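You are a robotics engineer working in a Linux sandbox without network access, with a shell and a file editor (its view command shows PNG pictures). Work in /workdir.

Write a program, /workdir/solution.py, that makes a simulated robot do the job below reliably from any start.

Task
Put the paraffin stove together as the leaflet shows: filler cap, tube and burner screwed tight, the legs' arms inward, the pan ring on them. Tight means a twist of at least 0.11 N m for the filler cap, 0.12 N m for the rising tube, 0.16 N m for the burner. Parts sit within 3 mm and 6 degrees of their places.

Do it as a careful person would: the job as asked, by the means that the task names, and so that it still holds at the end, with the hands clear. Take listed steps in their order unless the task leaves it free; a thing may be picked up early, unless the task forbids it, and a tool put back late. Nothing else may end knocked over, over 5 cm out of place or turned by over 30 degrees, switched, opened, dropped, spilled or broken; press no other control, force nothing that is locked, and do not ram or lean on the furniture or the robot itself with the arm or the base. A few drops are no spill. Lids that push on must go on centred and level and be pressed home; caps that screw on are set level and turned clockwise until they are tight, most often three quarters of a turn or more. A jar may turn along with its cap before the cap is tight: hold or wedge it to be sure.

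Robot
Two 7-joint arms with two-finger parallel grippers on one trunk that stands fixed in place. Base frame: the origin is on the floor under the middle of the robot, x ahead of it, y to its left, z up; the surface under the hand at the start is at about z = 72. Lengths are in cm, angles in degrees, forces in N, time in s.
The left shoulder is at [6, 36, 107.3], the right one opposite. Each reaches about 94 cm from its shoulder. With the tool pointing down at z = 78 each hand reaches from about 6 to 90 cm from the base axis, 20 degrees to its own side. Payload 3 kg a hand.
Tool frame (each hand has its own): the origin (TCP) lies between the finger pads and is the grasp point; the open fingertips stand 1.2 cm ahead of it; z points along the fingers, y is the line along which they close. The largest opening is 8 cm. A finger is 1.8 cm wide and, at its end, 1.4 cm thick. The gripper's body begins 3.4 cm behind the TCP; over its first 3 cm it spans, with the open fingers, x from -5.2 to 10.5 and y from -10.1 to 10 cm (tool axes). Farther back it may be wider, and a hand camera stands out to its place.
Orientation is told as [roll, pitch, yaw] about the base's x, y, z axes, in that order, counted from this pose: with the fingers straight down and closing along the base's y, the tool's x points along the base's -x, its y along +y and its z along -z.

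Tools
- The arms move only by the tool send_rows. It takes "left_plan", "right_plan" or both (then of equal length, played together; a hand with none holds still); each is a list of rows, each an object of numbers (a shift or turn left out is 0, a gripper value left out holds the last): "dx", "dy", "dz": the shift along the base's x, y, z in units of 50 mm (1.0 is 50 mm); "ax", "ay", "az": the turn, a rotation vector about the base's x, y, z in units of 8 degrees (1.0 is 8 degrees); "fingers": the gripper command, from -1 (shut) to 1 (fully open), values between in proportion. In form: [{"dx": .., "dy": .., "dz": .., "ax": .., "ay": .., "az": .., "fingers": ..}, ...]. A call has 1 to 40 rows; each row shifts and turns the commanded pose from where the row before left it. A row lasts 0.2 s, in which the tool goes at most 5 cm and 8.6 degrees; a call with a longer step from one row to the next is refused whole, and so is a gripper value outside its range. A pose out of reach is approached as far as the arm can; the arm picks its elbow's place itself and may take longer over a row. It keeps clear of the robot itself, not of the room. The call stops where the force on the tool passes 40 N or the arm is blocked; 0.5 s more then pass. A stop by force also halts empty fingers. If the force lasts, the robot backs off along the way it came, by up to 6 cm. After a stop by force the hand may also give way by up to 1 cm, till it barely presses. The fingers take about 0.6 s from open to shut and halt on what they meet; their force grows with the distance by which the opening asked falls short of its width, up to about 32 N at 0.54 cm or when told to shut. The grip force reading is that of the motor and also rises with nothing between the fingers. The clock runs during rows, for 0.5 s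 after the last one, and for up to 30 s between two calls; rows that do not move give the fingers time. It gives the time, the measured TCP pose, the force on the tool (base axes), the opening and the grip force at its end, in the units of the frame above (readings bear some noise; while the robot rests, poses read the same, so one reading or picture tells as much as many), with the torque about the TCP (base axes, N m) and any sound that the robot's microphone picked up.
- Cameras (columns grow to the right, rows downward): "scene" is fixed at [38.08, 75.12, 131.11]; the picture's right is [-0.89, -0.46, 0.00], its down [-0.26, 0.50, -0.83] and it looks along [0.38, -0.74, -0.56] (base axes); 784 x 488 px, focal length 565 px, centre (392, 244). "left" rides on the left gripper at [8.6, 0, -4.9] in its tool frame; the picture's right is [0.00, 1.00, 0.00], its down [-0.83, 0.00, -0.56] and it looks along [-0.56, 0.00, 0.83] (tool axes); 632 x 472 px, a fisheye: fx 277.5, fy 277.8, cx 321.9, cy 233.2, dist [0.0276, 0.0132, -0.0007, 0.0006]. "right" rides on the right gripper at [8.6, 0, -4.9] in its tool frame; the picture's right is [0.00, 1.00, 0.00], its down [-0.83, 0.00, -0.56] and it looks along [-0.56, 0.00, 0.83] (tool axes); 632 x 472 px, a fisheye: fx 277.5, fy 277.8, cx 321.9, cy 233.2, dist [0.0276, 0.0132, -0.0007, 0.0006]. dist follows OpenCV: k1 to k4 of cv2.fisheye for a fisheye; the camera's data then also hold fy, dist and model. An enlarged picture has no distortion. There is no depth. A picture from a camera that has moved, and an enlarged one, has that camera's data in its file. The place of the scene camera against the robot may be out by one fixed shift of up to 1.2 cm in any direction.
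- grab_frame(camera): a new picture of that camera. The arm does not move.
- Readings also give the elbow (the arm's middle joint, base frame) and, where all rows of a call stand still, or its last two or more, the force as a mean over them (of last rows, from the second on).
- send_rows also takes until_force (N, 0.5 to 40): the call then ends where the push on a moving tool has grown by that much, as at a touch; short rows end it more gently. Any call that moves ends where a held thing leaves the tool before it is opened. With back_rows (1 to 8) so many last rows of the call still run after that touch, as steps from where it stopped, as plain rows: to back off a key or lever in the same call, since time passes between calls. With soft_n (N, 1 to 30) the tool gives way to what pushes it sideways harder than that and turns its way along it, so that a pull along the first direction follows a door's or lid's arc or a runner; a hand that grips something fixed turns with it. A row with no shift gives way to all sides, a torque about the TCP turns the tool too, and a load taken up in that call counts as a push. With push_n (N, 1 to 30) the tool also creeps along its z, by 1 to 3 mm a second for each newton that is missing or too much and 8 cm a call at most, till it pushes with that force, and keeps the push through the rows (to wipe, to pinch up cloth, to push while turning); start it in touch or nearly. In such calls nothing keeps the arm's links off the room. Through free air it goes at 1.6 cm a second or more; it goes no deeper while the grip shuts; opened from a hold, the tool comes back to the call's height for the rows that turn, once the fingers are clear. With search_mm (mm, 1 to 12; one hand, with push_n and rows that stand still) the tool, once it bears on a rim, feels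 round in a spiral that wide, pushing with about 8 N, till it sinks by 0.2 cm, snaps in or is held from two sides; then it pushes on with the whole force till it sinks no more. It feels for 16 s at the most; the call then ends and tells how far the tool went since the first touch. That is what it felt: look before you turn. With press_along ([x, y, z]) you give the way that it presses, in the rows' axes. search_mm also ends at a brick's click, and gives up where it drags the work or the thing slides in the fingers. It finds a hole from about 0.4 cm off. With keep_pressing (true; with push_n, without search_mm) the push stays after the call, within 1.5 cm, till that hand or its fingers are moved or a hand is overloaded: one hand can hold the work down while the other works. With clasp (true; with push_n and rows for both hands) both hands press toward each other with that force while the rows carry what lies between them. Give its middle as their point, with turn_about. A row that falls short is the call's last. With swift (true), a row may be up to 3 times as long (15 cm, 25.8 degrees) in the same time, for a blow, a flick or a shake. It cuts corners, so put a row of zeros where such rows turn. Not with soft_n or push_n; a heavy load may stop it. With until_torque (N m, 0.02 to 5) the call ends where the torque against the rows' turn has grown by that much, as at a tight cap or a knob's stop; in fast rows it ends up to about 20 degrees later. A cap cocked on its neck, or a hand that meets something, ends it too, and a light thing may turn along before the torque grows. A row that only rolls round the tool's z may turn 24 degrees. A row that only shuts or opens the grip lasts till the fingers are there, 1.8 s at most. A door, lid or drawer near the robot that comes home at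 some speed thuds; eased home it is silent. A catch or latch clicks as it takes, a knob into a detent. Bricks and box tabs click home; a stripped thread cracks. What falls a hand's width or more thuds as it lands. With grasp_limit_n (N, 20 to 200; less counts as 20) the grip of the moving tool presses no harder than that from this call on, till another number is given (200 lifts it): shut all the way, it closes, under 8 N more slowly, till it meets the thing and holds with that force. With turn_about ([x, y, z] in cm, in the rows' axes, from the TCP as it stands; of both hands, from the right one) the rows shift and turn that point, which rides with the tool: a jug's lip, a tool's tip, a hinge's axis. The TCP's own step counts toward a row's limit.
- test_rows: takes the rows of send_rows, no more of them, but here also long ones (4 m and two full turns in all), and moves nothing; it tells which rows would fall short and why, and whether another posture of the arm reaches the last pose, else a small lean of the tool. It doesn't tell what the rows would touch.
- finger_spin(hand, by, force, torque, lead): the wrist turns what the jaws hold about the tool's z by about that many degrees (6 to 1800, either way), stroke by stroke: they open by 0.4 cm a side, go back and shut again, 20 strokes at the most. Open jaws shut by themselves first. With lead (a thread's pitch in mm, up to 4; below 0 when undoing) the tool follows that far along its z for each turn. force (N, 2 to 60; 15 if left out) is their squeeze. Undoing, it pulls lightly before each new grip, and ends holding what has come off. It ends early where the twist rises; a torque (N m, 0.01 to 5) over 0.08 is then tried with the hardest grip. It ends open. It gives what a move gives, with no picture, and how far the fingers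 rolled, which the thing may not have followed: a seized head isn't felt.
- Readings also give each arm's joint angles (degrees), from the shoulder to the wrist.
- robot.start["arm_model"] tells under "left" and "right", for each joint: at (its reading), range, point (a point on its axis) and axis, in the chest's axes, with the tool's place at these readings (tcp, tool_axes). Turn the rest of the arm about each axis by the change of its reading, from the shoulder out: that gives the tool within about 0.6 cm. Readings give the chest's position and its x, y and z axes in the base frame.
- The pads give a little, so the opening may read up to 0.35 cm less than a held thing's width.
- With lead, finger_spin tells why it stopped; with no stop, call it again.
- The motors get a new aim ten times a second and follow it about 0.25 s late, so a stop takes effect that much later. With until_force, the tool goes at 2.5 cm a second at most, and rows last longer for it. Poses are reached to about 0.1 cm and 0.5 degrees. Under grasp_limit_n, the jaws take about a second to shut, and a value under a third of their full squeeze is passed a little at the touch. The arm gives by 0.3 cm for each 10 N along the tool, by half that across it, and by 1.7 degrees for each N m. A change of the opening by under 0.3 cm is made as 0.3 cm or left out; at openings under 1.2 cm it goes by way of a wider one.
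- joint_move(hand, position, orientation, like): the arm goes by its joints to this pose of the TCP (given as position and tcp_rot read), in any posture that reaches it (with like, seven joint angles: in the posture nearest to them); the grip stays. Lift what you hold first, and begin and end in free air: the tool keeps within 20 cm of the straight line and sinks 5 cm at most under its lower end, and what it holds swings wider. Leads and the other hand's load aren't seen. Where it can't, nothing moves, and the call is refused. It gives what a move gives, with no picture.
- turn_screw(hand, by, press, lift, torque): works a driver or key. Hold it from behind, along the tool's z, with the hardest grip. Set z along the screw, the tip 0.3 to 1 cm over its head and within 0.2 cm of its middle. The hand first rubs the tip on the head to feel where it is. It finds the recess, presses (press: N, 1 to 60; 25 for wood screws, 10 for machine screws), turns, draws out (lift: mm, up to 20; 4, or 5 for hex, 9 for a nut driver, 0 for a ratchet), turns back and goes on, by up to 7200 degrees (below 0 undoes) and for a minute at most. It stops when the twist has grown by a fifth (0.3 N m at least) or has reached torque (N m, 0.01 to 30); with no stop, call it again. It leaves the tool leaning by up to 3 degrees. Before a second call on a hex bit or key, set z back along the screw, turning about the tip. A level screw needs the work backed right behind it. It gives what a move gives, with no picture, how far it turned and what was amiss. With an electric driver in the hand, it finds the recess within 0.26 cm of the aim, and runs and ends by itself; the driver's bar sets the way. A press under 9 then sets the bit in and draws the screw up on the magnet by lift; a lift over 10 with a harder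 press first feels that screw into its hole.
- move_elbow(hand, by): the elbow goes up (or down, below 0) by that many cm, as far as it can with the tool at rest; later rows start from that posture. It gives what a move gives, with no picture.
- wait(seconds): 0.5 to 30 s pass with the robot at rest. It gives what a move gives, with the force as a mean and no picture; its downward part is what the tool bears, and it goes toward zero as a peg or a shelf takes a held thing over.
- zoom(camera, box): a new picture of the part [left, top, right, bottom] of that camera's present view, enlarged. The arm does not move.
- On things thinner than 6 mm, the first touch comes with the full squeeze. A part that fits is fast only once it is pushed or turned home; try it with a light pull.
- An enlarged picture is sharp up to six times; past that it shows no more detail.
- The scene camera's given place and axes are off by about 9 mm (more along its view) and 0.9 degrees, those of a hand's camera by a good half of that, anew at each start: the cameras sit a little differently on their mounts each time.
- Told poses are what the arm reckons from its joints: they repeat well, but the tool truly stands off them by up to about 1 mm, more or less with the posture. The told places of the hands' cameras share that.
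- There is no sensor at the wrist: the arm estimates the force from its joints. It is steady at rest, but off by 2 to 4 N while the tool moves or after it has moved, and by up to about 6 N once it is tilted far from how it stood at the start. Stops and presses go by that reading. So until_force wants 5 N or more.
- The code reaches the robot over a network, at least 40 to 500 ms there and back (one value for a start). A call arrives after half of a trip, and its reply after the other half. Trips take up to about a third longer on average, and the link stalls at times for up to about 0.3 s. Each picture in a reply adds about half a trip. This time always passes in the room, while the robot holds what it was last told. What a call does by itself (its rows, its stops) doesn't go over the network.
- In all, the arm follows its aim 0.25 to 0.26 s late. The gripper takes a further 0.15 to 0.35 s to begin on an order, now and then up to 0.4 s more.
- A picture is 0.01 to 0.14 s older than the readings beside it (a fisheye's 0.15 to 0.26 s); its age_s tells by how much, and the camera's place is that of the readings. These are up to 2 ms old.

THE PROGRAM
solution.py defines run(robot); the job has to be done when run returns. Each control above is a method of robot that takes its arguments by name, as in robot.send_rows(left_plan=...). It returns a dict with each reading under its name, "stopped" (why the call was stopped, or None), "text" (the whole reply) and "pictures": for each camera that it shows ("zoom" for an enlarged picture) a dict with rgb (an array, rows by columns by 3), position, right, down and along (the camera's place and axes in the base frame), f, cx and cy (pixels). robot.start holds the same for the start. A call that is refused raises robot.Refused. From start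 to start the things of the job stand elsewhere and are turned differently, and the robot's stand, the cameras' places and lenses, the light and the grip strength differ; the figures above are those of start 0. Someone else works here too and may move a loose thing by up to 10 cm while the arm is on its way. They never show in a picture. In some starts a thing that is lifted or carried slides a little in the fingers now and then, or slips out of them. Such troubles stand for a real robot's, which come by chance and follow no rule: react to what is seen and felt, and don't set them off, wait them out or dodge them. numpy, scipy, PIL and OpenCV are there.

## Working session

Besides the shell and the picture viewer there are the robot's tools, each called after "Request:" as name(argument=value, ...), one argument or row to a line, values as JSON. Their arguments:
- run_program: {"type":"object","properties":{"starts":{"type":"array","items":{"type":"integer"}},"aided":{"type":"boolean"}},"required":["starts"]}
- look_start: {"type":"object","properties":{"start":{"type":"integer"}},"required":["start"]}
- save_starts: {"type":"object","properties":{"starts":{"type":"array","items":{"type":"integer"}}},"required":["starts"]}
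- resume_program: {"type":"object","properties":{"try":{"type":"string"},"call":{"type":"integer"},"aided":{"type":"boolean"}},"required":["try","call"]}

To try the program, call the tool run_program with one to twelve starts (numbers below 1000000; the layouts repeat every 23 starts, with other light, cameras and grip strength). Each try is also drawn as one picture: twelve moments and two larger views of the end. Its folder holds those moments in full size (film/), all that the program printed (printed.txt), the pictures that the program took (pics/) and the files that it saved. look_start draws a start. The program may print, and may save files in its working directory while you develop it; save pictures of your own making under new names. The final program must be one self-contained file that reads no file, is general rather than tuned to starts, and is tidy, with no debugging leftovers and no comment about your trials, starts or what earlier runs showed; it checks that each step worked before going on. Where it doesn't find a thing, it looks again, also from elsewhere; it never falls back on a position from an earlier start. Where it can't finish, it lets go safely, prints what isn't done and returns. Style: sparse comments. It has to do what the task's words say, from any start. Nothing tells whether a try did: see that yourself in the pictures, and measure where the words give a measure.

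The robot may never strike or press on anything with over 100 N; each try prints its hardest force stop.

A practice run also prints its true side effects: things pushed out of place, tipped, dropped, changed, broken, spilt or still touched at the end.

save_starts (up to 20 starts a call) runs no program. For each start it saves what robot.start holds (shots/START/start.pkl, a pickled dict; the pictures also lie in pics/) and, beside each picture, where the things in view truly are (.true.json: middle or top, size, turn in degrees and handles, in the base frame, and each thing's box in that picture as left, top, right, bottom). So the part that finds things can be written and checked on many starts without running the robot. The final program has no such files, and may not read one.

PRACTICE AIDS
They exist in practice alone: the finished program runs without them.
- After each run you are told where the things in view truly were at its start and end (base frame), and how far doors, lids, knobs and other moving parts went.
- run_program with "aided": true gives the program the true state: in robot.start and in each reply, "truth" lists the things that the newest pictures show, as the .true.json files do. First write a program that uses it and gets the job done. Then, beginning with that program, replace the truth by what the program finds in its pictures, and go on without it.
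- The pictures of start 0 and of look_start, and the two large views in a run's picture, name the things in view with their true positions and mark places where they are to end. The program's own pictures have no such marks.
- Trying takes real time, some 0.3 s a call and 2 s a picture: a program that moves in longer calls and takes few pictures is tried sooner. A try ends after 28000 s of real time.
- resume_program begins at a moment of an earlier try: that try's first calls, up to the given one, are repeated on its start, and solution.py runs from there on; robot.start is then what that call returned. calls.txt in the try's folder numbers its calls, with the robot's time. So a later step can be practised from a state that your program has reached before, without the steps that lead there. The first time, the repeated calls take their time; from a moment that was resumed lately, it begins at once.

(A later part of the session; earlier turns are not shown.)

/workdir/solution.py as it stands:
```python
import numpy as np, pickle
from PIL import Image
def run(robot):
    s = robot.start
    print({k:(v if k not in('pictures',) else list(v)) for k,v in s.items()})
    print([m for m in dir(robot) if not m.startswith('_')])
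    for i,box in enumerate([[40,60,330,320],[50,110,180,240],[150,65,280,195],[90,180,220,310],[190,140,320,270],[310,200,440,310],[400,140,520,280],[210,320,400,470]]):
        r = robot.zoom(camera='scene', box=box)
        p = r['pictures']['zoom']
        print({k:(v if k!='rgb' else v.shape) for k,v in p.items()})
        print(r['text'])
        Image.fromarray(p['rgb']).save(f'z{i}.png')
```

View /workdir/runs/002_start0/z0.png

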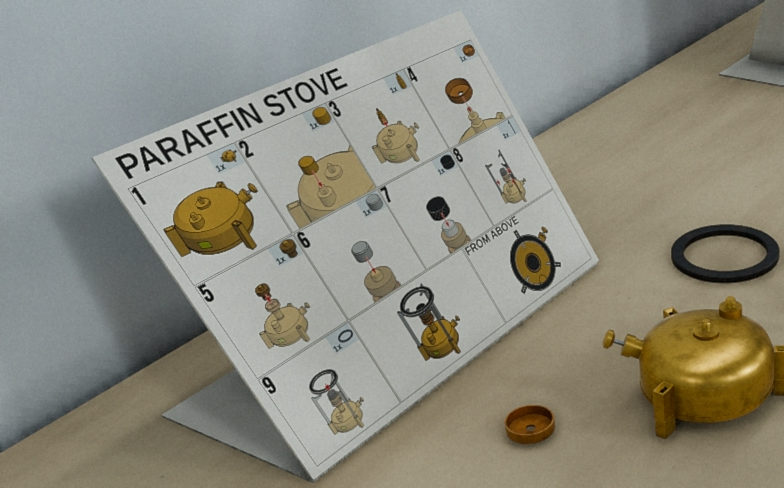

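View /workdir/runs/002_start0/z5.png

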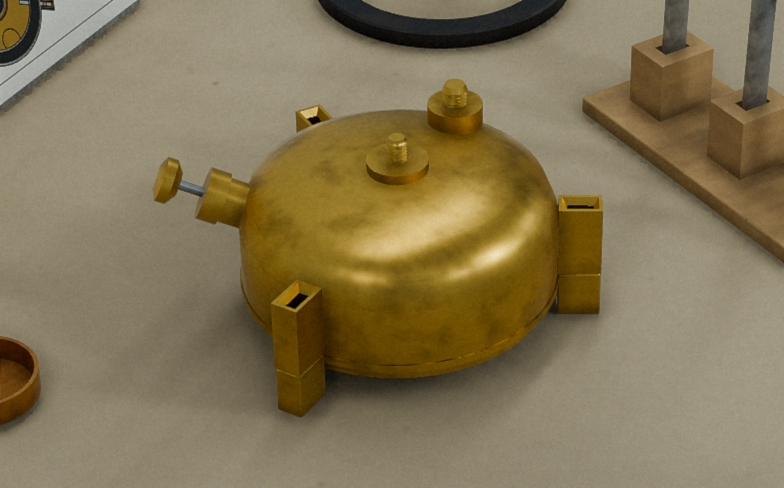

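View /workdir/runs/002_start0/z6.png

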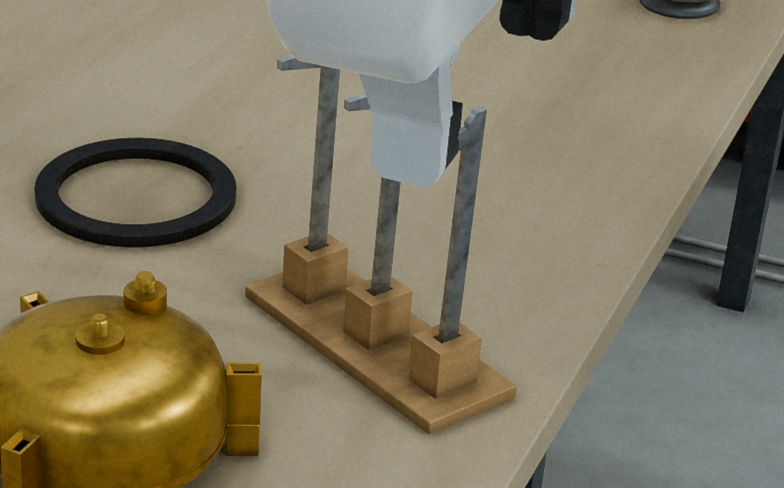

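View /workdir/runs/002_start0/z7.png

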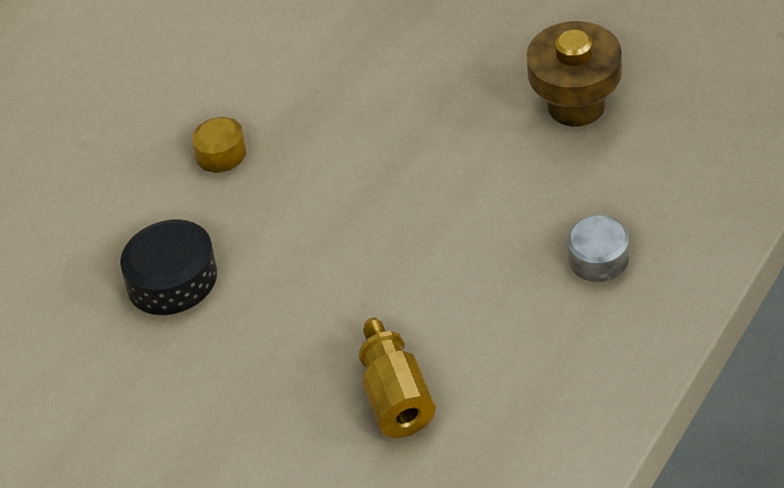

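```bash
cd /workdir; cat > /tmp/a.py <<'EOF'
import pickle, json, numpy as np
from PIL import Image
for s in range(12):
    d = pickle.load(open(f'shots/{s}/start.pkl','rb'))
    print('start',s, d['left_position'], d['left_tcp_rot'], d['right_position'], d['right_tcp_rot'], d['chest position'])
    print('   scene', d['pictures']['scene']['position'], d['pictures']['scene']['along'], d['pictures']['scene']['f'], d['pictures']['left']['f'], d['pictures']['right']['f'])
    th={}
    for c in ['scene','left','right']:
        for t in json.load(open(f'shots/{s}/pics/000_{c}.true.json'))['things']:
            th[(t['name'],tuple(t['centre']))]=t
    for k,t in sorted(th.items()): print('    ',t['name'],t['centre'],t['size'],t['yaw'],t['tilt'],t['foot_top_z'])
ims=[Image.open(f'shots/{s}/pics/000_scene.png').resize((588,366)) for s in range(12)]
W=Image.new('RGB',(588*3,366*4))
for i,im in enumerate(ims): W.paste(im,((i%3)*588,(i//3)*366))
W.save('/tmp/m.png')
print(d['pictures']['left'].keys())
EOF
python3 /tmp/a.py
```

```text
start 0 [52.58, 29.67, 109.21] [0.0, 0.0, 0.0] [65.92, -20.32, 107.1] [0.0, 0.0, 0.0] [-0.0, -0.01, 107.3]
   scene [ 38.08  75.12 131.11] [ 0.3775 -0.7373 -0.5603] 564.6 277.5 277.5
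     burner [69.8, 25.1, 74.0] [4.2, 4.2, 4.0] -50.0 0 [72.0, 76.0]
     filler cap [82.2, 34.8, 72.7] [2.2, 2.2, 1.4] 178.0 0 [72.0, 73.4]
     inner burner cap [64.7, 32.2, 72.6] [2.5, 2.5, 1.3] -153.0 0 [72.0, 73.3]
     leg holder [69.1, -9.0, 73.8] [6.0, 16.0, 3.6] -119.0 0 [72.0, 75.6]
     outer burner cap [79.5, 41.2, 72.9] [3.6, 3.6, 1.8] 3.0 0 [72.0, 73.8]
     pan ring [88.5, -17.6, 72.4] [12.2, 12.2, 0.9] 167.0 0 [72.0, 72.9]
     rising tube [68.6, 41.3, 73.1] [2.2, 2.2, 4.7] -38.0 90 [72.0, 74.2]
     spirit cup [89.1, 18.4, 72.6] [4.2, 4.2, 1.2] 178.0 0 [72.0, 73.2]
     stove leg [64.7, -5.0, 80.8] [3.9, 0.4, 16.0] -119.0 2 [72.8, 88.8]
     stove leg [69.6, -7.6, 80.8] [3.9, 0.4, 16.0] -119.0 2 [72.8, 88.8]
     stove leg [74.4, -10.2, 80.8] [3.9, 0.4, 16.0] -119.0 2 [72.8, 88.8]
     stove tank [78.4, 7.0, 76.0] [15.5, 14.1, 8.1] -3.0 0 [72.0, 80.1]
start 1 [56.49, 31.44, 98.81] [0.1, 0.1, -0.2] [62.24, -21.47, 98.76] [0.0, 0.0, 0.0] [-0.01, -0.0, 107.32]
   scene [ 47.52  27.16 173.8 ] [ 0.2101 -0.2387 -0.9481] 574.5 277.5 277.5
     burner [60.0, 3.2, 74.0] [4.2, 4.2, 4.0] 25.0 0 [72.0, 76.0]
     filler cap [57.8, 9.6, 72.7] [2.2, 2.2, 1.4] -105.0 0 [72.0, 73.4]
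     inner burner cap [75.9, 20.9, 72.6] [2.5, 2.5, 1.3] 30.0 0 [72.0, 73.3]
     leg holder [70.6, -8.2, 73.8] [6.0, 16.0, 3.6] -82.0 0 [72.0, 75.6]
     outer burner cap [67.2, 22.1, 72.9] [3.6, 3.6, 1.8] -89.0 0 [72.0, 73.8]
     pan ring [72.7, -24.6, 72.4] [12.2, 12.2, 0.9] -73.0 0 [72.0, 72.9]
     rising tube [65.5, 45.1, 73.1] [2.2, 2.2, 4.7] -166.0 90 [72.0, 74.2]
     sheave [61.5, -56.5, 72.8] [5.7, 5.7, 1.6] -90.0 0 [72.0, 73.6]
     spirit cup [86.0, 31.3, 72.6] [4.2, 4.2, 1.2] -168.0 0 [72.0, 73.2]
     stove leg [64.7, -7.6, 80.8] [3.9, 0.4, 16.0] -82.0 2 [72.8, 88.8]
     stove leg [70.1, -6.8, 80.8] [3.9, 0.4, 16.0] -82.0 2 [72.8, 88.8]
     stove leg [75.6, -6.0, 80.8] [3.9, 0.4, 16.0] -82.0 2 [72.8, 88.8]
     stove tank [82.9, 7.3, 76.0] [15.5, 14.1, 8.1] 163.0 0 [72.0, 80.1]
start 2 [34.25, 67.0, 98.7] [0.0, 0.1, 0.0] [54.11, -18.47, 108.89] [0.0, 0.0, 0.0] [0.01, 0.02, 107.31]
   scene [ 21.85 110.99 181.65] [ 0.3571 -0.6923 -0.6271] 670.4 277.5 277.5
     burner [71.7, 32.2, 74.0] [4.2, 4.2, 4.0] 17.0 0 [72.0, 76.0]
     filler cap [62.6, 15.5, 72.7] [2.2, 2.2, 1.4] -170.0 0 [72.0, 73.4]
     inner burner cap [86.7, 28.3, 72.6] [2.5, 2.5, 1.3] 112.0 0 [72.0, 73.3]
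     leg holder [78.0, -13.2, 73.8] [6.0, 16.0, 3.6] -80.0 0 [72.0, 75.6]
     outer burner cap [71.5, 23.7, 72.9] [3.6, 3.6, 1.8] 178.0 0 [72.0, 73.8]
     pan ring [85.1, -27.1, 72.4] [12.2, 12.2, 0.9] -160.0 0 [72.0, 72.9]
     rising tube [64.8, 27.8, 73.1] [2.2, 2.2, 4.7] -117.0 90 [72.0, 74.2]
     spirit cup [78.0, 21.5, 72.6] [4.2, 4.2, 1.2] 101.0 0 [72.0, 73.2]
     stove leg [72.1, -12.7, 80.8] [3.9, 0.4, 16.0] -80.0 2 [72.8, 88.8]
     stove leg [77.5, -11.8, 80.8] [3.9, 0.4, 16.0] -80.0 2 [72.8, 88.8]
     stove leg [82.9, -10.9, 80.8] [3.9, 0.4, 16.0] -80.0 2 [72.8, 88.8]
     stove tank [79.4, 4.9, 76.0] [15.5, 14.1, 8.1] 19.0 0 [72.0, 80.1]
start 3 [61.66, 25.27, 100.29] [-0.1, 0.0, 0.2] [55.54, -25.59, 103.32] [0.0, 0.0, 0.0] [0.0, -0.03, 107.31]
   scene [ 35.23 101.16 156.98] [ 0.2691 -0.7487 -0.6059] 670.4 277.5 277.5
     burner [64.5, 2.5, 74.0] [4.2, 4.2, 4.0] 158.0 0 [72.0, 76.0]
     filler cap [61.7, 11.1, 72.7] [2.2, 2.2, 1.4] 12.0 0 [72.0, 73.4]
     inner burner cap [86.6, 37.2, 72.6] [2.5, 2.5, 1.3] 173.0 0 [72.0, 73.3]
     leg holder [79.0, -6.8, 73.8] [6.0, 16.0, 3.6] -92.0 0 [72.0, 75.6]
     outer burner cap [68.9, 20.9, 72.9] [3.6, 3.6, 1.8] 125.0 0 [72.0, 73.8]
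     pan ring [71.6, -27.0, 72.4] [12.2, 12.2, 0.9] 130.0 0 [72.0, 72.9]
     rising tube [81.9, 30.5, 73.1] [2.2, 2.2, 4.7] 49.0 90 [72.0, 74.2]
     spirit cup [61.6, 34.9, 72.6] [4.2, 4.2, 1.2] -88.0 0 [72.0, 73.2]
     stove leg [73.2, -5.1, 80.8] [3.9, 0.4, 16.0] -92.0 2 [72.8, 88.8]
     stove leg [78.7, -5.3, 80.8] [3.9, 0.4, 16.0] -92.0 2 [72.8, 88.8]
     stove leg [84.2, -5.5, 80.8] [3.9, 0.4, 16.0] -92.0 2 [72.8, 88.8]
     stove tank [77.0, 6.7, 76.0] [15.5, 14.1, 8.1] -91.0 0 [72.0, 80.1]
start 4 [49.14, 22.69, 103.9] [0.0, 0.0, 0.0] [58.32, -14.0, 108.59] [0.0, 0.0, 0.0] [-0.01, -0.01, 107.29]
   scene [ 27.18 101.2  161.74] [ 0.4042 -0.6858 -0.6052] 670.4 277.5 277.5
     burner [78.8, 32.0, 74.0] [4.2, 4.2, 4.0] 104.0 0 [72.0, 76.0]
     filler cap [68.6, 26.3, 72.7] [2.2, 2.2, 1.4] -149.0 0 [72.0, 73.4]
     inner burner cap [79.9, 18.5, 72.6] [2.5, 2.5, 1.3] 93.0 0 [72.0, 73.3]
     leg holder [81.2, -6.8, 73.8] [6.0, 16.0, 3.6] -83.0 0 [72.0, 75.6]
     outer burner cap [74.6, 43.5, 72.9] [3.6, 3.6, 1.8] 57.0 0 [72.0, 73.8]
     pan ring [79.4, -20.3, 72.4] [12.2, 12.2, 0.9] 94.0 0 [72.0, 72.9]
     rising tube [74.0, 19.9, 73.1] [2.2, 2.2, 4.7] -129.0 90 [72.0, 74.2]
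     spirit cup [87.0, 45.2, 72.6] [4.2, 4.2, 1.2] 107.0 0 [72.0, 73.2]
     stove leg [75.3, -6.1, 80.8] [3.9, 0.4, 16.0] -83.0 2 [72.8, 88.8]
     stove leg [80.8, -5.4, 80.8] [3.9, 0.4, 16.0] -83.0 2 [72.8, 88.8]
     stove leg [86.2, -4.8, 80.8] [3.9, 0.4, 16.0] -83.0 2 [72.8, 88.8]
     stove tank [80.7, 6.8, 76.0] [15.5, 14.1, 8.1] -88.0 0 [72.0, 80.1]
start 5 [55.32, 33.26, 102.86] [0.0, 0.0, 0.0] [65.99, -18.43, 100.44] [0.0, 0.0, 0.0] [0.0, 0.01, 107.31]
   scene [ 53.83  62.93 159.  ] [ 0.2144 -0.5222 -0.8255] 512.2 277.5 277.5
     burner [75.6, 49.2, 74.0] [4.2, 4.2, 4.0] -2.0 0 [72.0, 76.0]
     filler cap [81.2, 32.5, 72.7] [2.2, 2.2, 1.4] -110.0 0 [72.0, 73.4]
     inner burner cap [85.8, 26.6, 72.6] [2.5, 2.5, 1.3] -109.0 0 [72.0, 73.3]
     leg holder [74.6, -7.4, 73.8] [6.0, 16.0, 3.6] -120.0 0 [72.0, 75.6]
     outer burner cap [80.3, 23.3, 72.9] [3.6, 3.6, 1.8] 107.0 0 [72.0, 73.8]
     pan ring [78.9, -24.2, 72.4] [12.2, 12.2, 0.9] 47.0 0 [72.0, 72.9]
     rising tube [65.4, 16.4, 73.1] [2.2, 2.2, 4.7] 75.0 90 [72.0, 74.2]
     spirit cup [87.3, 45.1, 72.6] [4.2, 4.2, 1.2] 43.0 0 [72.0, 73.2]
     stove leg [70.4, -3.3, 80.8] [3.9, 0.4, 16.0] -120.0 2 [72.8, 88.8]
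     stove leg [75.2, -6.0, 80.8] [3.9, 0.4, 16.0] -120.0 2 [72.8, 88.8]
     stove leg [79.9, -8.8, 80.8] [3.9, 0.4, 16.0] -120.0 2 [72.8, 88.8]
     stove tank [80.6, 9.8, 76.0] [15.5, 14.1, 8.1] 14.0 0 [72.0, 80.1]
start 6 [50.79, 21.5, 102.79] [0.0, 0.0, 0.1] [59.38, -29.62, 100.6] [0.0, 0.0, 0.0] [-0.02, 0.0, 107.3]
   scene [ 26.57  85.68 218.34] [ 0.2336 -0.5164 -0.8239] 670.4 277.5 277.5
     burner [67.9, 22.6, 74.0] [4.2, 4.2, 4.0] -35.0 0 [72.0, 76.0]
     filler cap [60.4, -3.1, 72.7] [2.2, 2.2, 1.4] 155.0 0 [72.0, 73.4]
     inner burner cap [66.2, 16.4, 72.6] [2.5, 2.5, 1.3] -44.0 0 [72.0, 73.3]
     leg holder [68.2, -18.8, 73.8] [6.0, 16.0, 3.6] -84.0 0 [72.0, 75.6]
     outer burner cap [82.5, 20.0, 72.9] [3.6, 3.6, 1.8] 15.0 0 [72.0, 73.8]
     pan ring [69.4, -32.1, 72.4] [12.2, 12.2, 0.9] 108.0 0 [72.0, 72.9]
     rising tube [62.7, 32.4, 73.1] [2.2, 2.2, 4.7] 40.0 90 [72.0, 74.2]
     spirit cup [60.4, 8.9, 72.6] [4.2, 4.2, 1.2] -60.0 0 [72.0, 73.2]
     stove leg [62.3, -18.0, 80.8] [3.9, 0.4, 16.0] -84.0 2 [72.8, 88.8]
     stove leg [67.8, -17.4, 80.8] [3.9, 0.4, 16.0] -84.0 2 [72.8, 88.8]
     stove leg [73.3, -16.8, 80.8] [3.9, 0.4, 16.0] -84.0 2 [72.8, 88.8]
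     stove tank [80.0, 4.8, 76.0] [15.5, 14.1, 8.1] 46.0 0 [72.0, 80.1]
start 7 [56.59, 39.31, 108.36] [0.0, 0.0, 0.0] [56.71, -16.98, 103.83] [0.0, -0.1, 0.0] [0.01, 0.01, 107.29]
   scene [ 37.51 -18.55 211.1 ] [ 0.2062  0.2149 -0.9546] 670.4 277.5 277.5
     burner [63.3, 39.7, 74.0] [4.2, 4.2, 4.0] -34.0 0 [72.0, 76.0]
     filler cap [72.4, 40.5, 72.7] [2.2, 2.2, 1.4] 168.0 0 [72.0, 73.4]
     inner burner cap [58.9, 22.1, 72.6] [2.5, 2.5, 1.3] 179.0 0 [72.0, 73.3]
     leg holder [77.3, -8.1, 73.8] [6.0, 16.0, 3.6] -78.0 0 [72.0, 75.6]
     outer burner cap [81.1, 43.7, 72.9] [3.6, 3.6, 1.8] -12.0 0 [72.0, 73.8]
     pan ring [72.1, -25.9, 72.4] [12.2, 12.2, 0.9] 118.0 0 [72.0, 72.9]
     rising tube [76.5, 27.4, 73.1] [2.2, 2.2, 4.7] 82.0 90 [72.0, 74.2]
     spirit cup [69.2, 30.6, 72.6] [4.2, 4.2, 1.2] 67.0 0 [72.0, 73.2]
     stove leg [71.4, -7.9, 80.8] [3.9, 0.4, 16.0] -78.0 2 [72.8, 88.8]
     stove leg [76.8, -6.7, 80.8] [3.9, 0.4, 16.0] -78.0 2 [72.8, 88.8]
     stove leg [82.2, -5.6, 80.8] [3.9, 0.4, 16.0] -78.0 2 [72.8, 88.8]
     stove tank [72.4, 8.8, 76.0] [15.5, 14.1, 8.1] -27.0 0 [72.0, 80.1]
start 8 [55.53, 28.49, 106.1] [0.0, 0.0, 0.1] [58.78, -25.1, 102.85] [0.0, 0.0, 0.0] [-0.0, 0.01, 107.29]
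   scene [ 59.99  80.57 141.08] [ 0.1955 -0.7454 -0.6374] 531.8 277.5 277.5
     burner [61.6, 16.1, 74.0] [4.2, 4.2, 4.0] -98.0 0 [72.0, 76.0]
     filler cap [78.8, 18.6, 72.7] [2.2, 2.2, 1.4] 19.0 0 [72.0, 73.4]
     inner burner cap [78.5, 24.3, 72.6] [2.5, 2.5, 1.3] -53.0 0 [72.0, 73.3]
     leg holder [79.3, -9.4, 73.8] [6.0, 16.0, 3.6] -89.0 0 [72.0, 75.6]
     outer burner cap [62.0, 39.1, 72.9] [3.6, 3.6, 1.8] -30.0 0 [72.0, 73.8]
     pan ring [65.9, -24.6, 72.4] [12.2, 12.2, 0.9] 57.0 0 [72.0, 72.9]
     rising tube [81.8, 44.1, 73.1] [2.2, 2.2, 4.7] -54.0 90 [72.0, 74.2]
     spirit cup [61.6, -3.1, 72.6] [4.2, 4.2, 1.2] -62.0 0 [72.0, 73.2]
     stove leg [73.5, -8.1, 80.8] [3.9, 0.4, 16.0] -89.0 2 [72.8, 88.8]
     stove leg [79.0, -7.9, 80.8] [3.9, 0.4, 16.0] -89.0 2 [72.8, 88.8]
     stove leg [84.5, -7.8, 80.8] [3.9, 0.4, 16.0] -89.0 2 [72.8, 88.8]
     stove tank [76.7, 5.7, 76.0] [15.5, 14.1, 8.1] -112.0 0 [72.0, 80.1]
start 9 [57.48, 20.34, 104.67] [0.1, 0.0, -0.1] [59.98, -32.21, 107.89] [0.0, 0.0, 0.0] [-0.02, 0.01, 107.31]
   scene [ 65.85 -72.93 151.45] [ 0.0673  0.6463 -0.7601] 444.6 277.5 277.5
     burner [83.7, 16.7, 74.0] [4.2, 4.2, 4.0] 178.0 0 [72.0, 76.0]
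     filler cap [63.1, -1.0, 72.7] [2.2, 2.2, 1.4] -153.0 0 [72.0, 73.4]
     inner burner cap [74.0, 29.6, 72.6] [2.5, 2.5, 1.3] -99.0 0 [72.0, 73.3]
     leg holder [74.8, -21.8, 73.8] [6.0, 16.0, 3.6] -70.0 0 [72.0, 75.6]
     outer burner cap [63.6, 7.2, 72.9] [3.6, 3.6, 1.8] -101.0 0 [72.0, 73.8]
     pan ring [76.1, -42.0, 72.4] [12.2, 12.2, 0.9] 62.0 0 [72.0, 72.9]
     rising tube [63.1, 27.5, 73.1] [2.2, 2.2, 4.7] 10.0 90 [72.0, 74.2]
     spirit cup [66.5, 19.4, 72.6] [4.2, 4.2, 1.2] -21.0 0 [72.0, 73.2]
     stove leg [68.8, -22.5, 80.8] [3.9, 0.4, 16.0] -69.0 2 [72.8, 88.8]
     stove leg [74.0, -20.5, 80.8] [3.9, 0.4, 16.0] -69.0 2 [72.8, 88.8]
     stove leg [79.2, -18.6, 80.8] [3.9, 0.4, 16.0] -69.0 2 [72.8, 88.8]
     stove tank [78.5, -1.6, 76.0] [15.5, 14.1, 8.1] 35.0 0 [72.0, 80.1]
start 10 [56.47, 22.54, 99.51] [0.0, 0.0, 0.0] [37.64, -63.61, 99.58] [0.0, 0.0, 0.0] [-0.01, 0.0, 107.3]
   scene [ 25.07 -65.22 166.3 ] [ 0.3175  0.5614 -0.7642] 670.4 277.5 277.5
     burner [79.5, 19.5, 74.0] [4.2, 4.2, 4.0] -9.0 0 [72.0, 76.0]
     filler cap [68.2, 17.8, 72.7] [2.2, 2.2, 1.4] -77.0 0 [72.0, 73.4]
     inner burner cap [62.3, 28.9, 72.6] [2.5, 2.5, 1.3] -72.0 0 [72.0, 73.3]
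     middle plate [72.0, -69.3, 73.6] [10.0, 6.6, 0.4] -90.0 0 [73.4, 73.8]
     outer burner cap [88.2, 23.5, 72.9] [3.6, 3.6, 1.8] 176.0 0 [72.0, 73.8]
     pan ring [77.7, -34.7, 72.4] [12.2, 12.2, 0.9] -21.0 0 [72.0, 72.9]
     rising tube [79.5, -2.0, 73.1] [2.2, 2.2, 4.7] 129.0 90 [72.0, 74.2]
     sheave [61.5, -76.5, 72.8] [5.7, 5.7, 1.6] -90.0 0 [72.0, 73.6]
     sheave [61.5, -66.5, 72.8] [5.7, 5.7, 1.6] -90.0 0 [72.0, 73.6]
     spirit cup [88.3, 8.1, 72.6] [4.2, 4.2, 1.2] 86.0 0 [72.0, 73.2]
     stove leg [66.9, -16.4, 80.8] [3.9, 0.4, 16.0] -98.0 2 [72.8, 88.8]
     stove leg [72.3, -17.2, 80.8] [3.9, 0.4, 16.0] -98.0 2 [72.8, 88.8]
     stove leg [77.8, -18.0, 80.8] [3.9, 0.4, 16.0] -98.0 2 [72.8, 88.8]
     stove tank [65.6, 0.9, 76.0] [15.5, 14.1, 8.1] -82.0 0 [72.0, 80.1]
start 11 [48.14, 23.31, 105.14] [-0.1, 0.0, 0.1] [54.72, -22.29, 106.25] [0.0, 0.0, 0.0] [0.0, 0.0, 107.3]
   scene [  30.49 -126.23  184.19] [ 0.2183  0.7562 -0.6169] 670.4 277.5 277.5
     burner [69.5, 13.0, 74.0] [4.2, 4.2, 4.0] -162.0 0 [72.0, 76.0]
     filler cap [64.9, 19.9, 72.7] [2.2, 2.2, 1.4] -107.0 0 [72.0, 73.4]
     inner burner cap [61.4, 28.9, 72.6] [2.5, 2.5, 1.3] -5.0 0 [72.0, 73.3]
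     leg holder [64.6, -5.4, 73.8] [6.0, 16.0, 3.6] -86.0 0 [72.0, 75.6]
     outer burner cap [76.0, 25.4, 72.9] [3.6, 3.6, 1.8] -95.0 0 [72.0, 73.8]
     pan ring [76.4, -28.1, 72.4] [12.2, 12.2, 0.9] -39.0 0 [72.0, 72.9]
     rising tube [81.3, 39.9, 73.1] [2.2, 2.2, 4.7] 152.0 90 [72.0, 74.2]
     spirit cup [62.9, 36.2, 72.6] [4.2, 4.2, 1.2] 117.0 0 [72.0, 73.2]
     stove leg [58.8, -4.3, 80.8] [3.9, 0.4, 16.0] -86.0 2 [72.8, 88.8]
     stove leg [64.2, -3.9, 80.8] [3.9, 0.4, 16.0] -86.0 2 [72.8, 88.8]
     stove leg [69.7, -3.5, 80.8] [3.9, 0.4, 16.0] -86.0 2 [72.8, 88.8]
     stove tank [84.7, 7.6, 76.0] [15.5, 14.1, 8.1] -77.0 0 [72.0, 80.1]
dict_keys(['position', 'right', 'down', 'along', 'f', 'cx', 'cy', 'fy', 'dist', 'model', 'age_s', 'rgb'])
```

View /tmp/m.png

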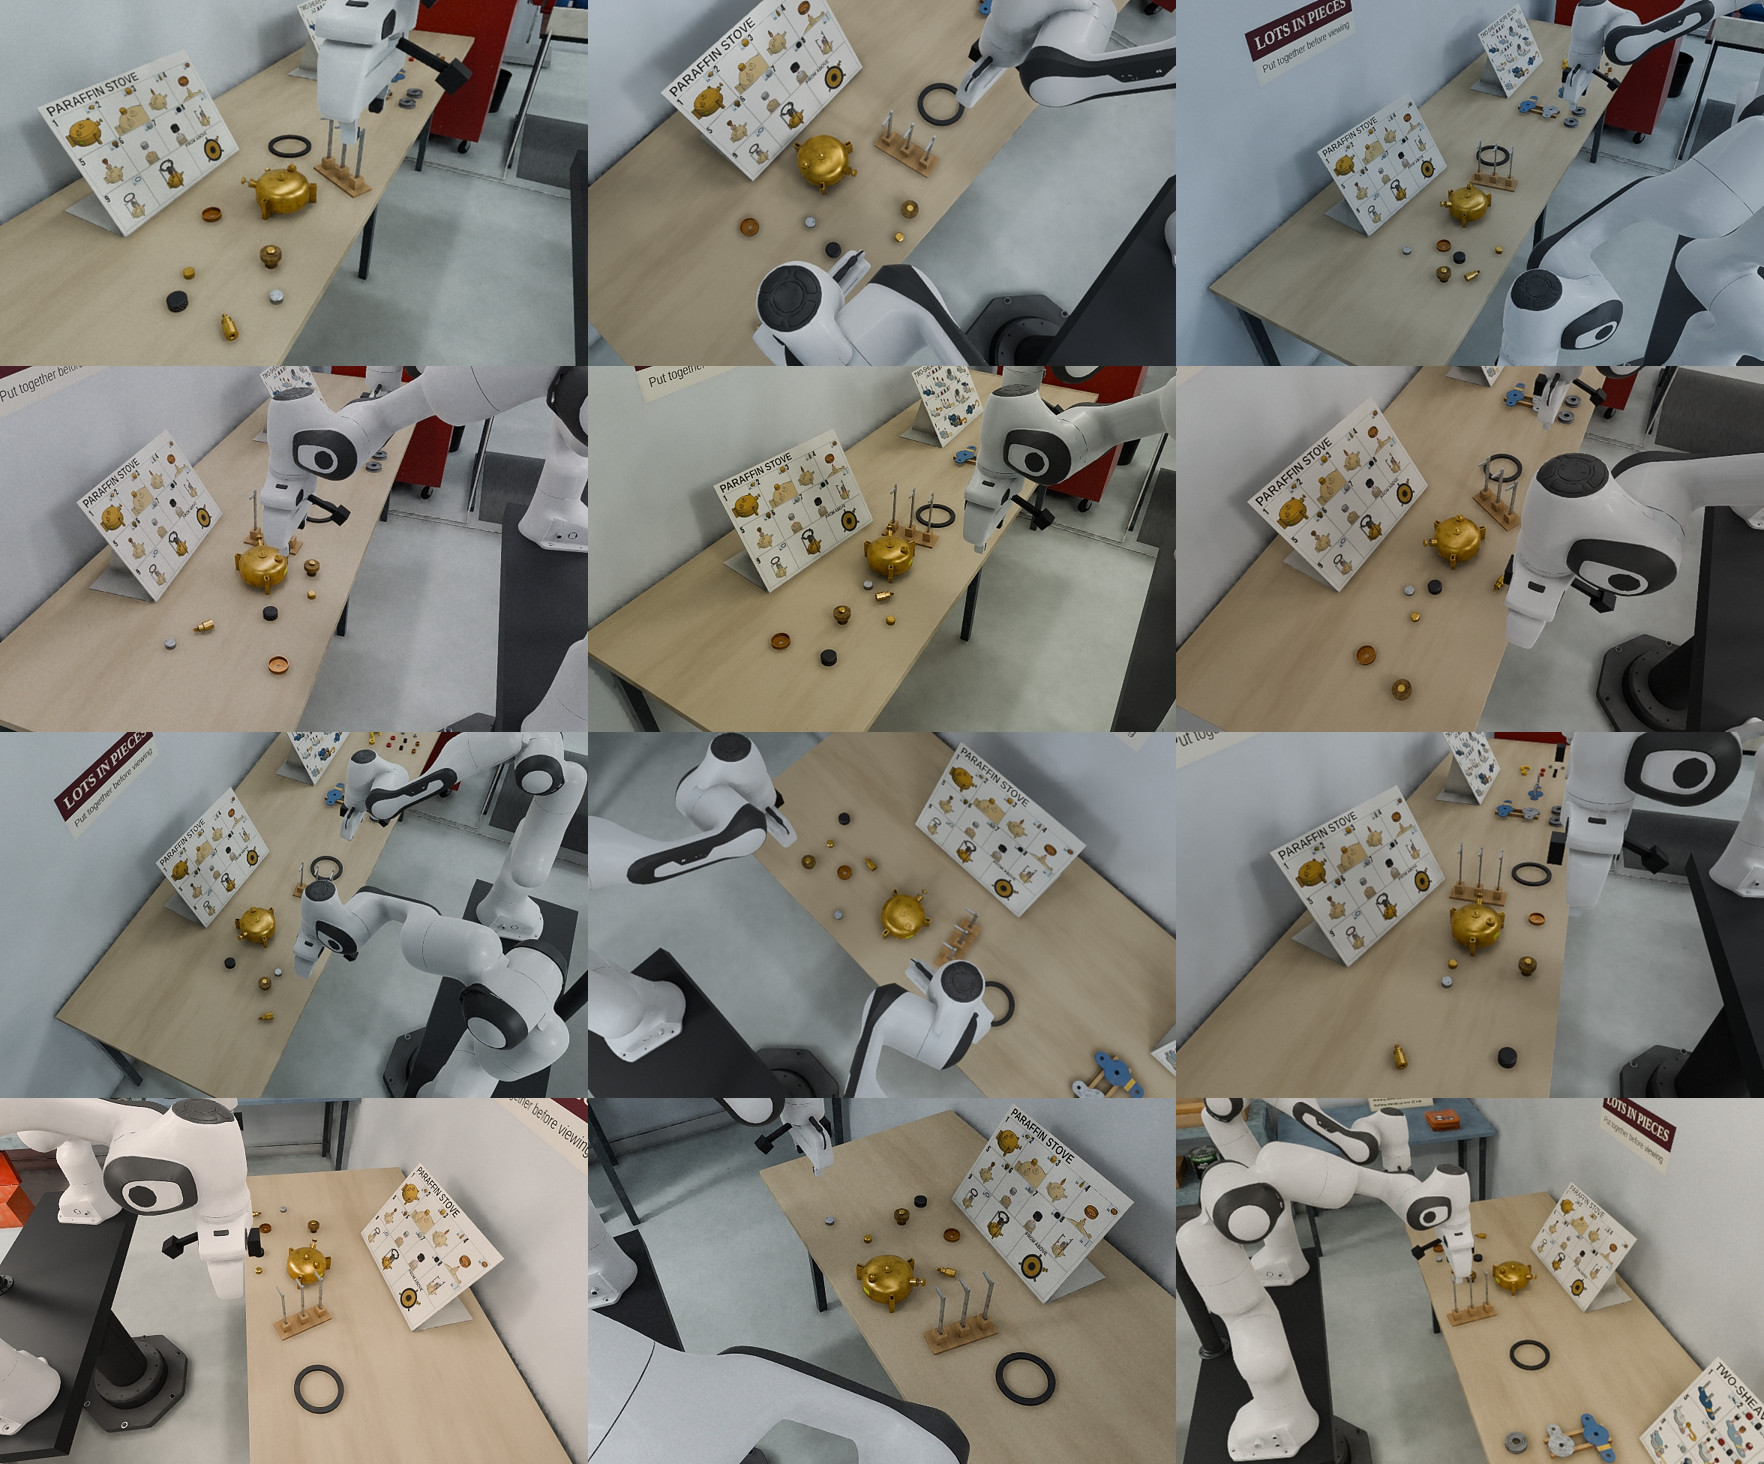

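```bash
mkdir -p /workdir/dev; cd /workdir/dev; cat > lib0.py <<'EOF'
import numpy as np, pickle, cv2
from PIL import Image
from scipy.spatial.transform import Rotation as Rot
R0 = np.diag([-1., 1., -1.])
def rpy(r=0,p=0,y=0): return Rot.from_euler('xyz',[r,p,y],degrees=True).as_matrix() @ R0
def rv(v): return Rot.from_rotvec(np.array(v,float),degrees=True).as_matrix()
class Bot:
    def __init__(s, robot):
        s.r = robot; s.last = dict(robot.start); s.n=0
    def call(s, name, quiet=False, **kw):
        r = getattr(s.r, name)(**kw)
        s.last.update({k:v for k,v in r.items()})
        if r.get('stopped'): print('STOPPED', name, r['stopped'])
        return r
    def pos(s,h): return np.array(s.last[h+'_position'],float)
    def rot(s,h): return rpy(*s.last[h+'_tcp_rot'])
    def rows(s,h,p=None,R=None,fingers=None,step=4.0,astep=8.0,n=None):
        p0,Ra = s.pos(h), s.rot(h)
        p = p0 if p is None else np.array(p,float); R = Ra if R is None else R
        d = p-p0; w = Rot.from_matrix(R@Ra.T).as_rotvec(degrees=True)
        n = n or max(1,int(np.ceil(max(np.linalg.norm(d)/step, np.linalg.norm(w)/astep))))
        row = dict(dx=d[0]/5/n,dy=d[1]/5/n,dz=d[2]/5/n,ax=w[0]/8/n,ay=w[1]/8/n,az=w[2]/8/n)
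        row = {k:float(v) for k,v in row.items()}
        if fingers is not None: row['fingers']=float(fingers)
        return [dict(row) for _ in range(n)]
    def move(s,h,p=None,R=None,fingers=None,step=4.0,astep=8.0,n=None,**kw):
        rows = s.rows(h,p,R,fingers,step,astep,n)
        for i in range(0,len(rows),40):
            r = s.call('send_rows', **{h+'_plan':rows[i:i+40]}, **kw)
            if r.get('stopped'): break
        return r
    def grip(s,h,cm,**kw):
        return s.call('send_rows', **{h+'_plan':[dict(fingers=float(np.clip(cm/4-1,-1,1)))]}, **kw)
    def show(s,h,tag=''):
        L=s.last
        print(tag,h,'t',L['time_s'],'p',L[h+'_position'],'rot',L[h+'_tcp_rot'],'F',L[h+'_force'],'T',L[h+'_ft_torque'],'open',L[h+'_opening'],'gf',L[h+'_grasp_force'],'q',L[h+'_joint angles'])
    def save(s,name,pic,h=None):
        Image.fromarray(pic['rgb']).save(name+'.png')
        d={k:v for k,v in pic.items() if k!='rgb'}
        d['state']={k:v for k,v in s.last.items() if k not in('pictures','text','arm_model')}
        d['hand']=h
        pickle.dump(d,open(name+'.pkl','wb'))
    def frame(s,cam,name=None):
        p=s.call('grab_frame',camera=cam)['pictures'][cam]
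        if name: s.save(name,p,cam)
        return p
    def zoom(s,cam,box,name=None):
        p=s.call('zoom',camera=cam,box=[float(b) for b in box])['pictures']['zoom']
        if name: s.save(name,p,cam)
        return p
    def campose(s,h):
        R=s.rot(h); p=s.pos(h)+R@np.array([8.6,0,-4.9])
        M=R@np.array([[0,1,0],[-.827,0,-.562],[-.562,0,.827]]).T
        return p,M
    def pix(s,h,P):
        p,M=s.campose(h); q=(np.array(P,float)-p)@M
        r=np.hypot(q[0],q[1]); th=np.arctan2(r,q[2]); td=th*(1+.0276*th**2+.0132*th**4-.0007*th**6+.0006*th**8)
        return np.array([321.9+277.5*td*q[0]/r,233.2+277.8*td*q[1]/r]), np.linalg.norm(q)
    def zoom_at(s,h,P,half_cm,name=None):
        (u,v),d=s.pix(h,P); k=277.5*half_cm/d
        return s.zoom(h,[max(0,u-k*1.33),max(0,v-k),min(632,u+k*1.33),min(472,v+k)],name)
    def truth(s,name):
        return [t for t in s.last['truth'] if t['name']==name]
EOF
cat > e1.py <<'EOF'
def run(robot):
    b=Bot(robot)
    r=b.move('left',[76,8,100],rpy(0,-25,-10)); b.show('left')
    print(r['text']); print(r.keys(), r['pictures'].keys())
    b.frame('left','a0')
    for i,P in enumerate([[103,22,90],[103,8,90],[99,22,80],[99,8,80]]):
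        p=b.zoom_at('left',P,7,f'a1_{i}')
    print({k:(v if k!='rgb' else v.shape) for k,v in p.items()})
    r=b.move('left',[72,7,92],rpy(0,0,0)); b.show('left')
    b.frame('left','a2')
    b.zoom_at('left',[77,7,77],10,'a3')
    b.zoom_at('left',[77,7,80],3,'a4')
    print(b.last['text'])
EOF
cat lib0.py e1.py > ../solution.py
```

```text
(no output)
```

Request:
run_program(
  starts=[0],
  aided=true,
)

```text
start 0: the program ran to its end; ended at 8 s after 10 calls; force stops 0; side effects: none; picture: runs/003_start0/film.png
truly, at the start (base frame, cm): stove tank middle [78.4, 7.0, 76.0], turned -3.0 degrees; stove leg middle [64.7, -5.0, 80.8], turned -119.0 degrees; stove leg middle [69.6, -7.6, 80.8], turned -119.0 degrees; stove leg middle [74.4, -10.2, 80.8], turned -119.0 degrees; pan ring middle [88.5, -17.6, 72.4], turned 167.0 degrees; spirit cup middle [89.1, 18.4, 72.6], turned 178.0 degrees; inner burner cap middle [64.7, 32.2, 72.6], turned -153.0 degrees; outer burner cap middle [79.5, 41.2, 72.9], turned 3.0 degrees; filler cap middle [82.2, 34.8, 72.7], turned 178.0 degrees; rising tube middle [68.6, 41.3, 73.1], turned -38.0 degrees; burner middle [69.8, 25.1, 74.0], turned -50.0 degrees; leg holder middle [69.1, -9.0, 73.8], turned -119.0 degrees
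truly, at the end (base frame, cm): stove tank middle [78.4, 7.0, 76.0], turned -3.0 degrees; stove leg middle [64.7, -5.0, 80.8], turned -119.0 degrees; stove leg middle [69.6, -7.6, 80.8], turned -119.0 degrees; stove leg middle [74.4, -10.2, 80.8], turned -119.0 degrees; pan ring middle [88.5, -17.6, 72.4], turned 167.0 degrees; spirit cup middle [89.1, 18.4, 72.6], turned 178.0 degrees; inner burner cap middle [64.7, 32.2, 72.6], turned -153.0 degrees; outer burner cap middle [79.5, 41.2, 72.9], turned 3.0 degrees; filler cap middle [82.2, 34.8, 72.7], turned 178.0 degrees; rising tube middle [68.6, 41.3, 73.1], turned -38.0 degrees; burner middle [69.8, 25.1, 74.0], turned -50.0 degrees; leg holder middle [69.1, -9.0, 73.8], turned -119.0 degrees; leaflet middle [110.1, 11.5, 85.3], turned -91.0 degrees
 left t 2.6 p [75.96, 7.96, 100.05] rot [0.2, -24.7, -9.8] F [0.3, -0.3, -1.0] T [0.0, 0.01, -0.01] open 8.01 gf 0.0 q [15.4, 29.8, 7.9, 95.3, -17.1, 31.9, 24.4]
time_s: 2.6
left_position: [75.96, 7.96, 100.05]
left_tcp_rot: [0.2, -24.7, -9.8]
left_force: [0.3, -0.3, -1.0]
left_ft_torque: [0.0, 0.01, -0.01]
left_opening: 8.01
left_grasp_force: 0.0
left_joint angles: [15.4, 29.8, 7.9, 95.3, -17.1, 31.9, 24.4]
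left_elbow: [27.69, 28.9, 130.72]
right_position: [65.94, -20.34, 107.09]
right_tcp_rot: [0.0, 0.0, 0.0]
right_force: [0.8, 0.3, 0.6]
right_ft_torque: [0.05, -0.08, -0.06]
right_opening: 8.01
right_grasp_force: 0.0
right_joint angles: [9.8, 12.4, 5.3, 102.4, -1.2, 65.2, 15.5]
right_elbow: [20.49, -32.7, 136.39]
left joints allow a turn about the tool's z of: [250.0, -130.0]
chest position: [0.02, -0.02, 107.3]
chest axes: [[1.0, -0.0002, -0.0002], [0.0002, 1.0, 0.0001], [0.0002, -0.0001, 1.0]]
dict_keys(['stopped', 'text', 'time_s', 'left_position', 'left_tcp_rot', 'left_force', 'left_ft_torque', 'left_opening', 'left_grasp_force', 'left_joint angles', 'left_elbow', 'right_position', 'right_tcp_rot', 'right_force', 'right_ft_torque', 'right_opening', 'right_grasp_force', 'right_joint angles', 'right_elbow', "left joints allow a turn about the tool's z of", 'chest position', 'chest axes', 'truth', 'pictures']) dict_keys([])
{'position': array([ 66.22,   9.72, 100.9 ]), 'right': array([0.1687, 0.9857, 0.0025]), 'down': array([ 0.5068, -0.0889,  0.8575]), 'along': array([ 0.8454, -0.1434, -0.5145]), 'f': 1266.4, 'cx': 180.3, 'cy': 354.0, 'age_s': 0.225, 'rgb': (632, 632, 3)}
 left t 6.9 p [71.92, 6.99, 92.04] rot [-0.2, -0.4, 0.1] F [0.7, -0.3, -0.6] T [-0.05, 0.07, -0.13] open 8.01 gf 0.0 q [15.8, 39.6, 10.2, 83.7, -7.8, 56.9, 28.0]
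6.05 times; it has an f, cx and cy of its own
```

```bash
cd /workdir/dev; cat > mont.py <<'EOF'
import sys
from PIL import Image, ImageDraw
out=sys.argv[1]; cols=int(sys.argv[2]); w=int(sys.argv[3]); fs=sys.argv[4:]
ims=[]
for f in fs:
    rot = f.endswith(':r'); f=f[:-2] if rot else f
    im=Image.open(f).convert('RGB')
    if rot: im=im.rotate(180)
    im=im.resize((w,int(im.height*w/im.width)),Image.LANCZOS)
    ImageDraw.Draw(im).text((3,3),f.split('/')[-1],fill=(255,0,0)); ims.append(im)
h=max(i.height for i in ims); rows=(len(ims)+cols-1)//cols
W=Image.new('RGB',(w*cols,h*rows))
for i,im in enumerate(ims): W.paste(im,((i%cols)*w,(i//cols)*h))
W.save(out)
EOF
cd ../runs/003_start0; python3 ../../dev/mont.py /tmp/m.png 2 632 a1_0.png:r a1_1.png:r a1_2.png:r a1_3.png:r; python3 ../../dev/mont.py /tmp/m2.png 2 632 a0.png a2.png a3.png a4.png
```

```text
(no output)
```

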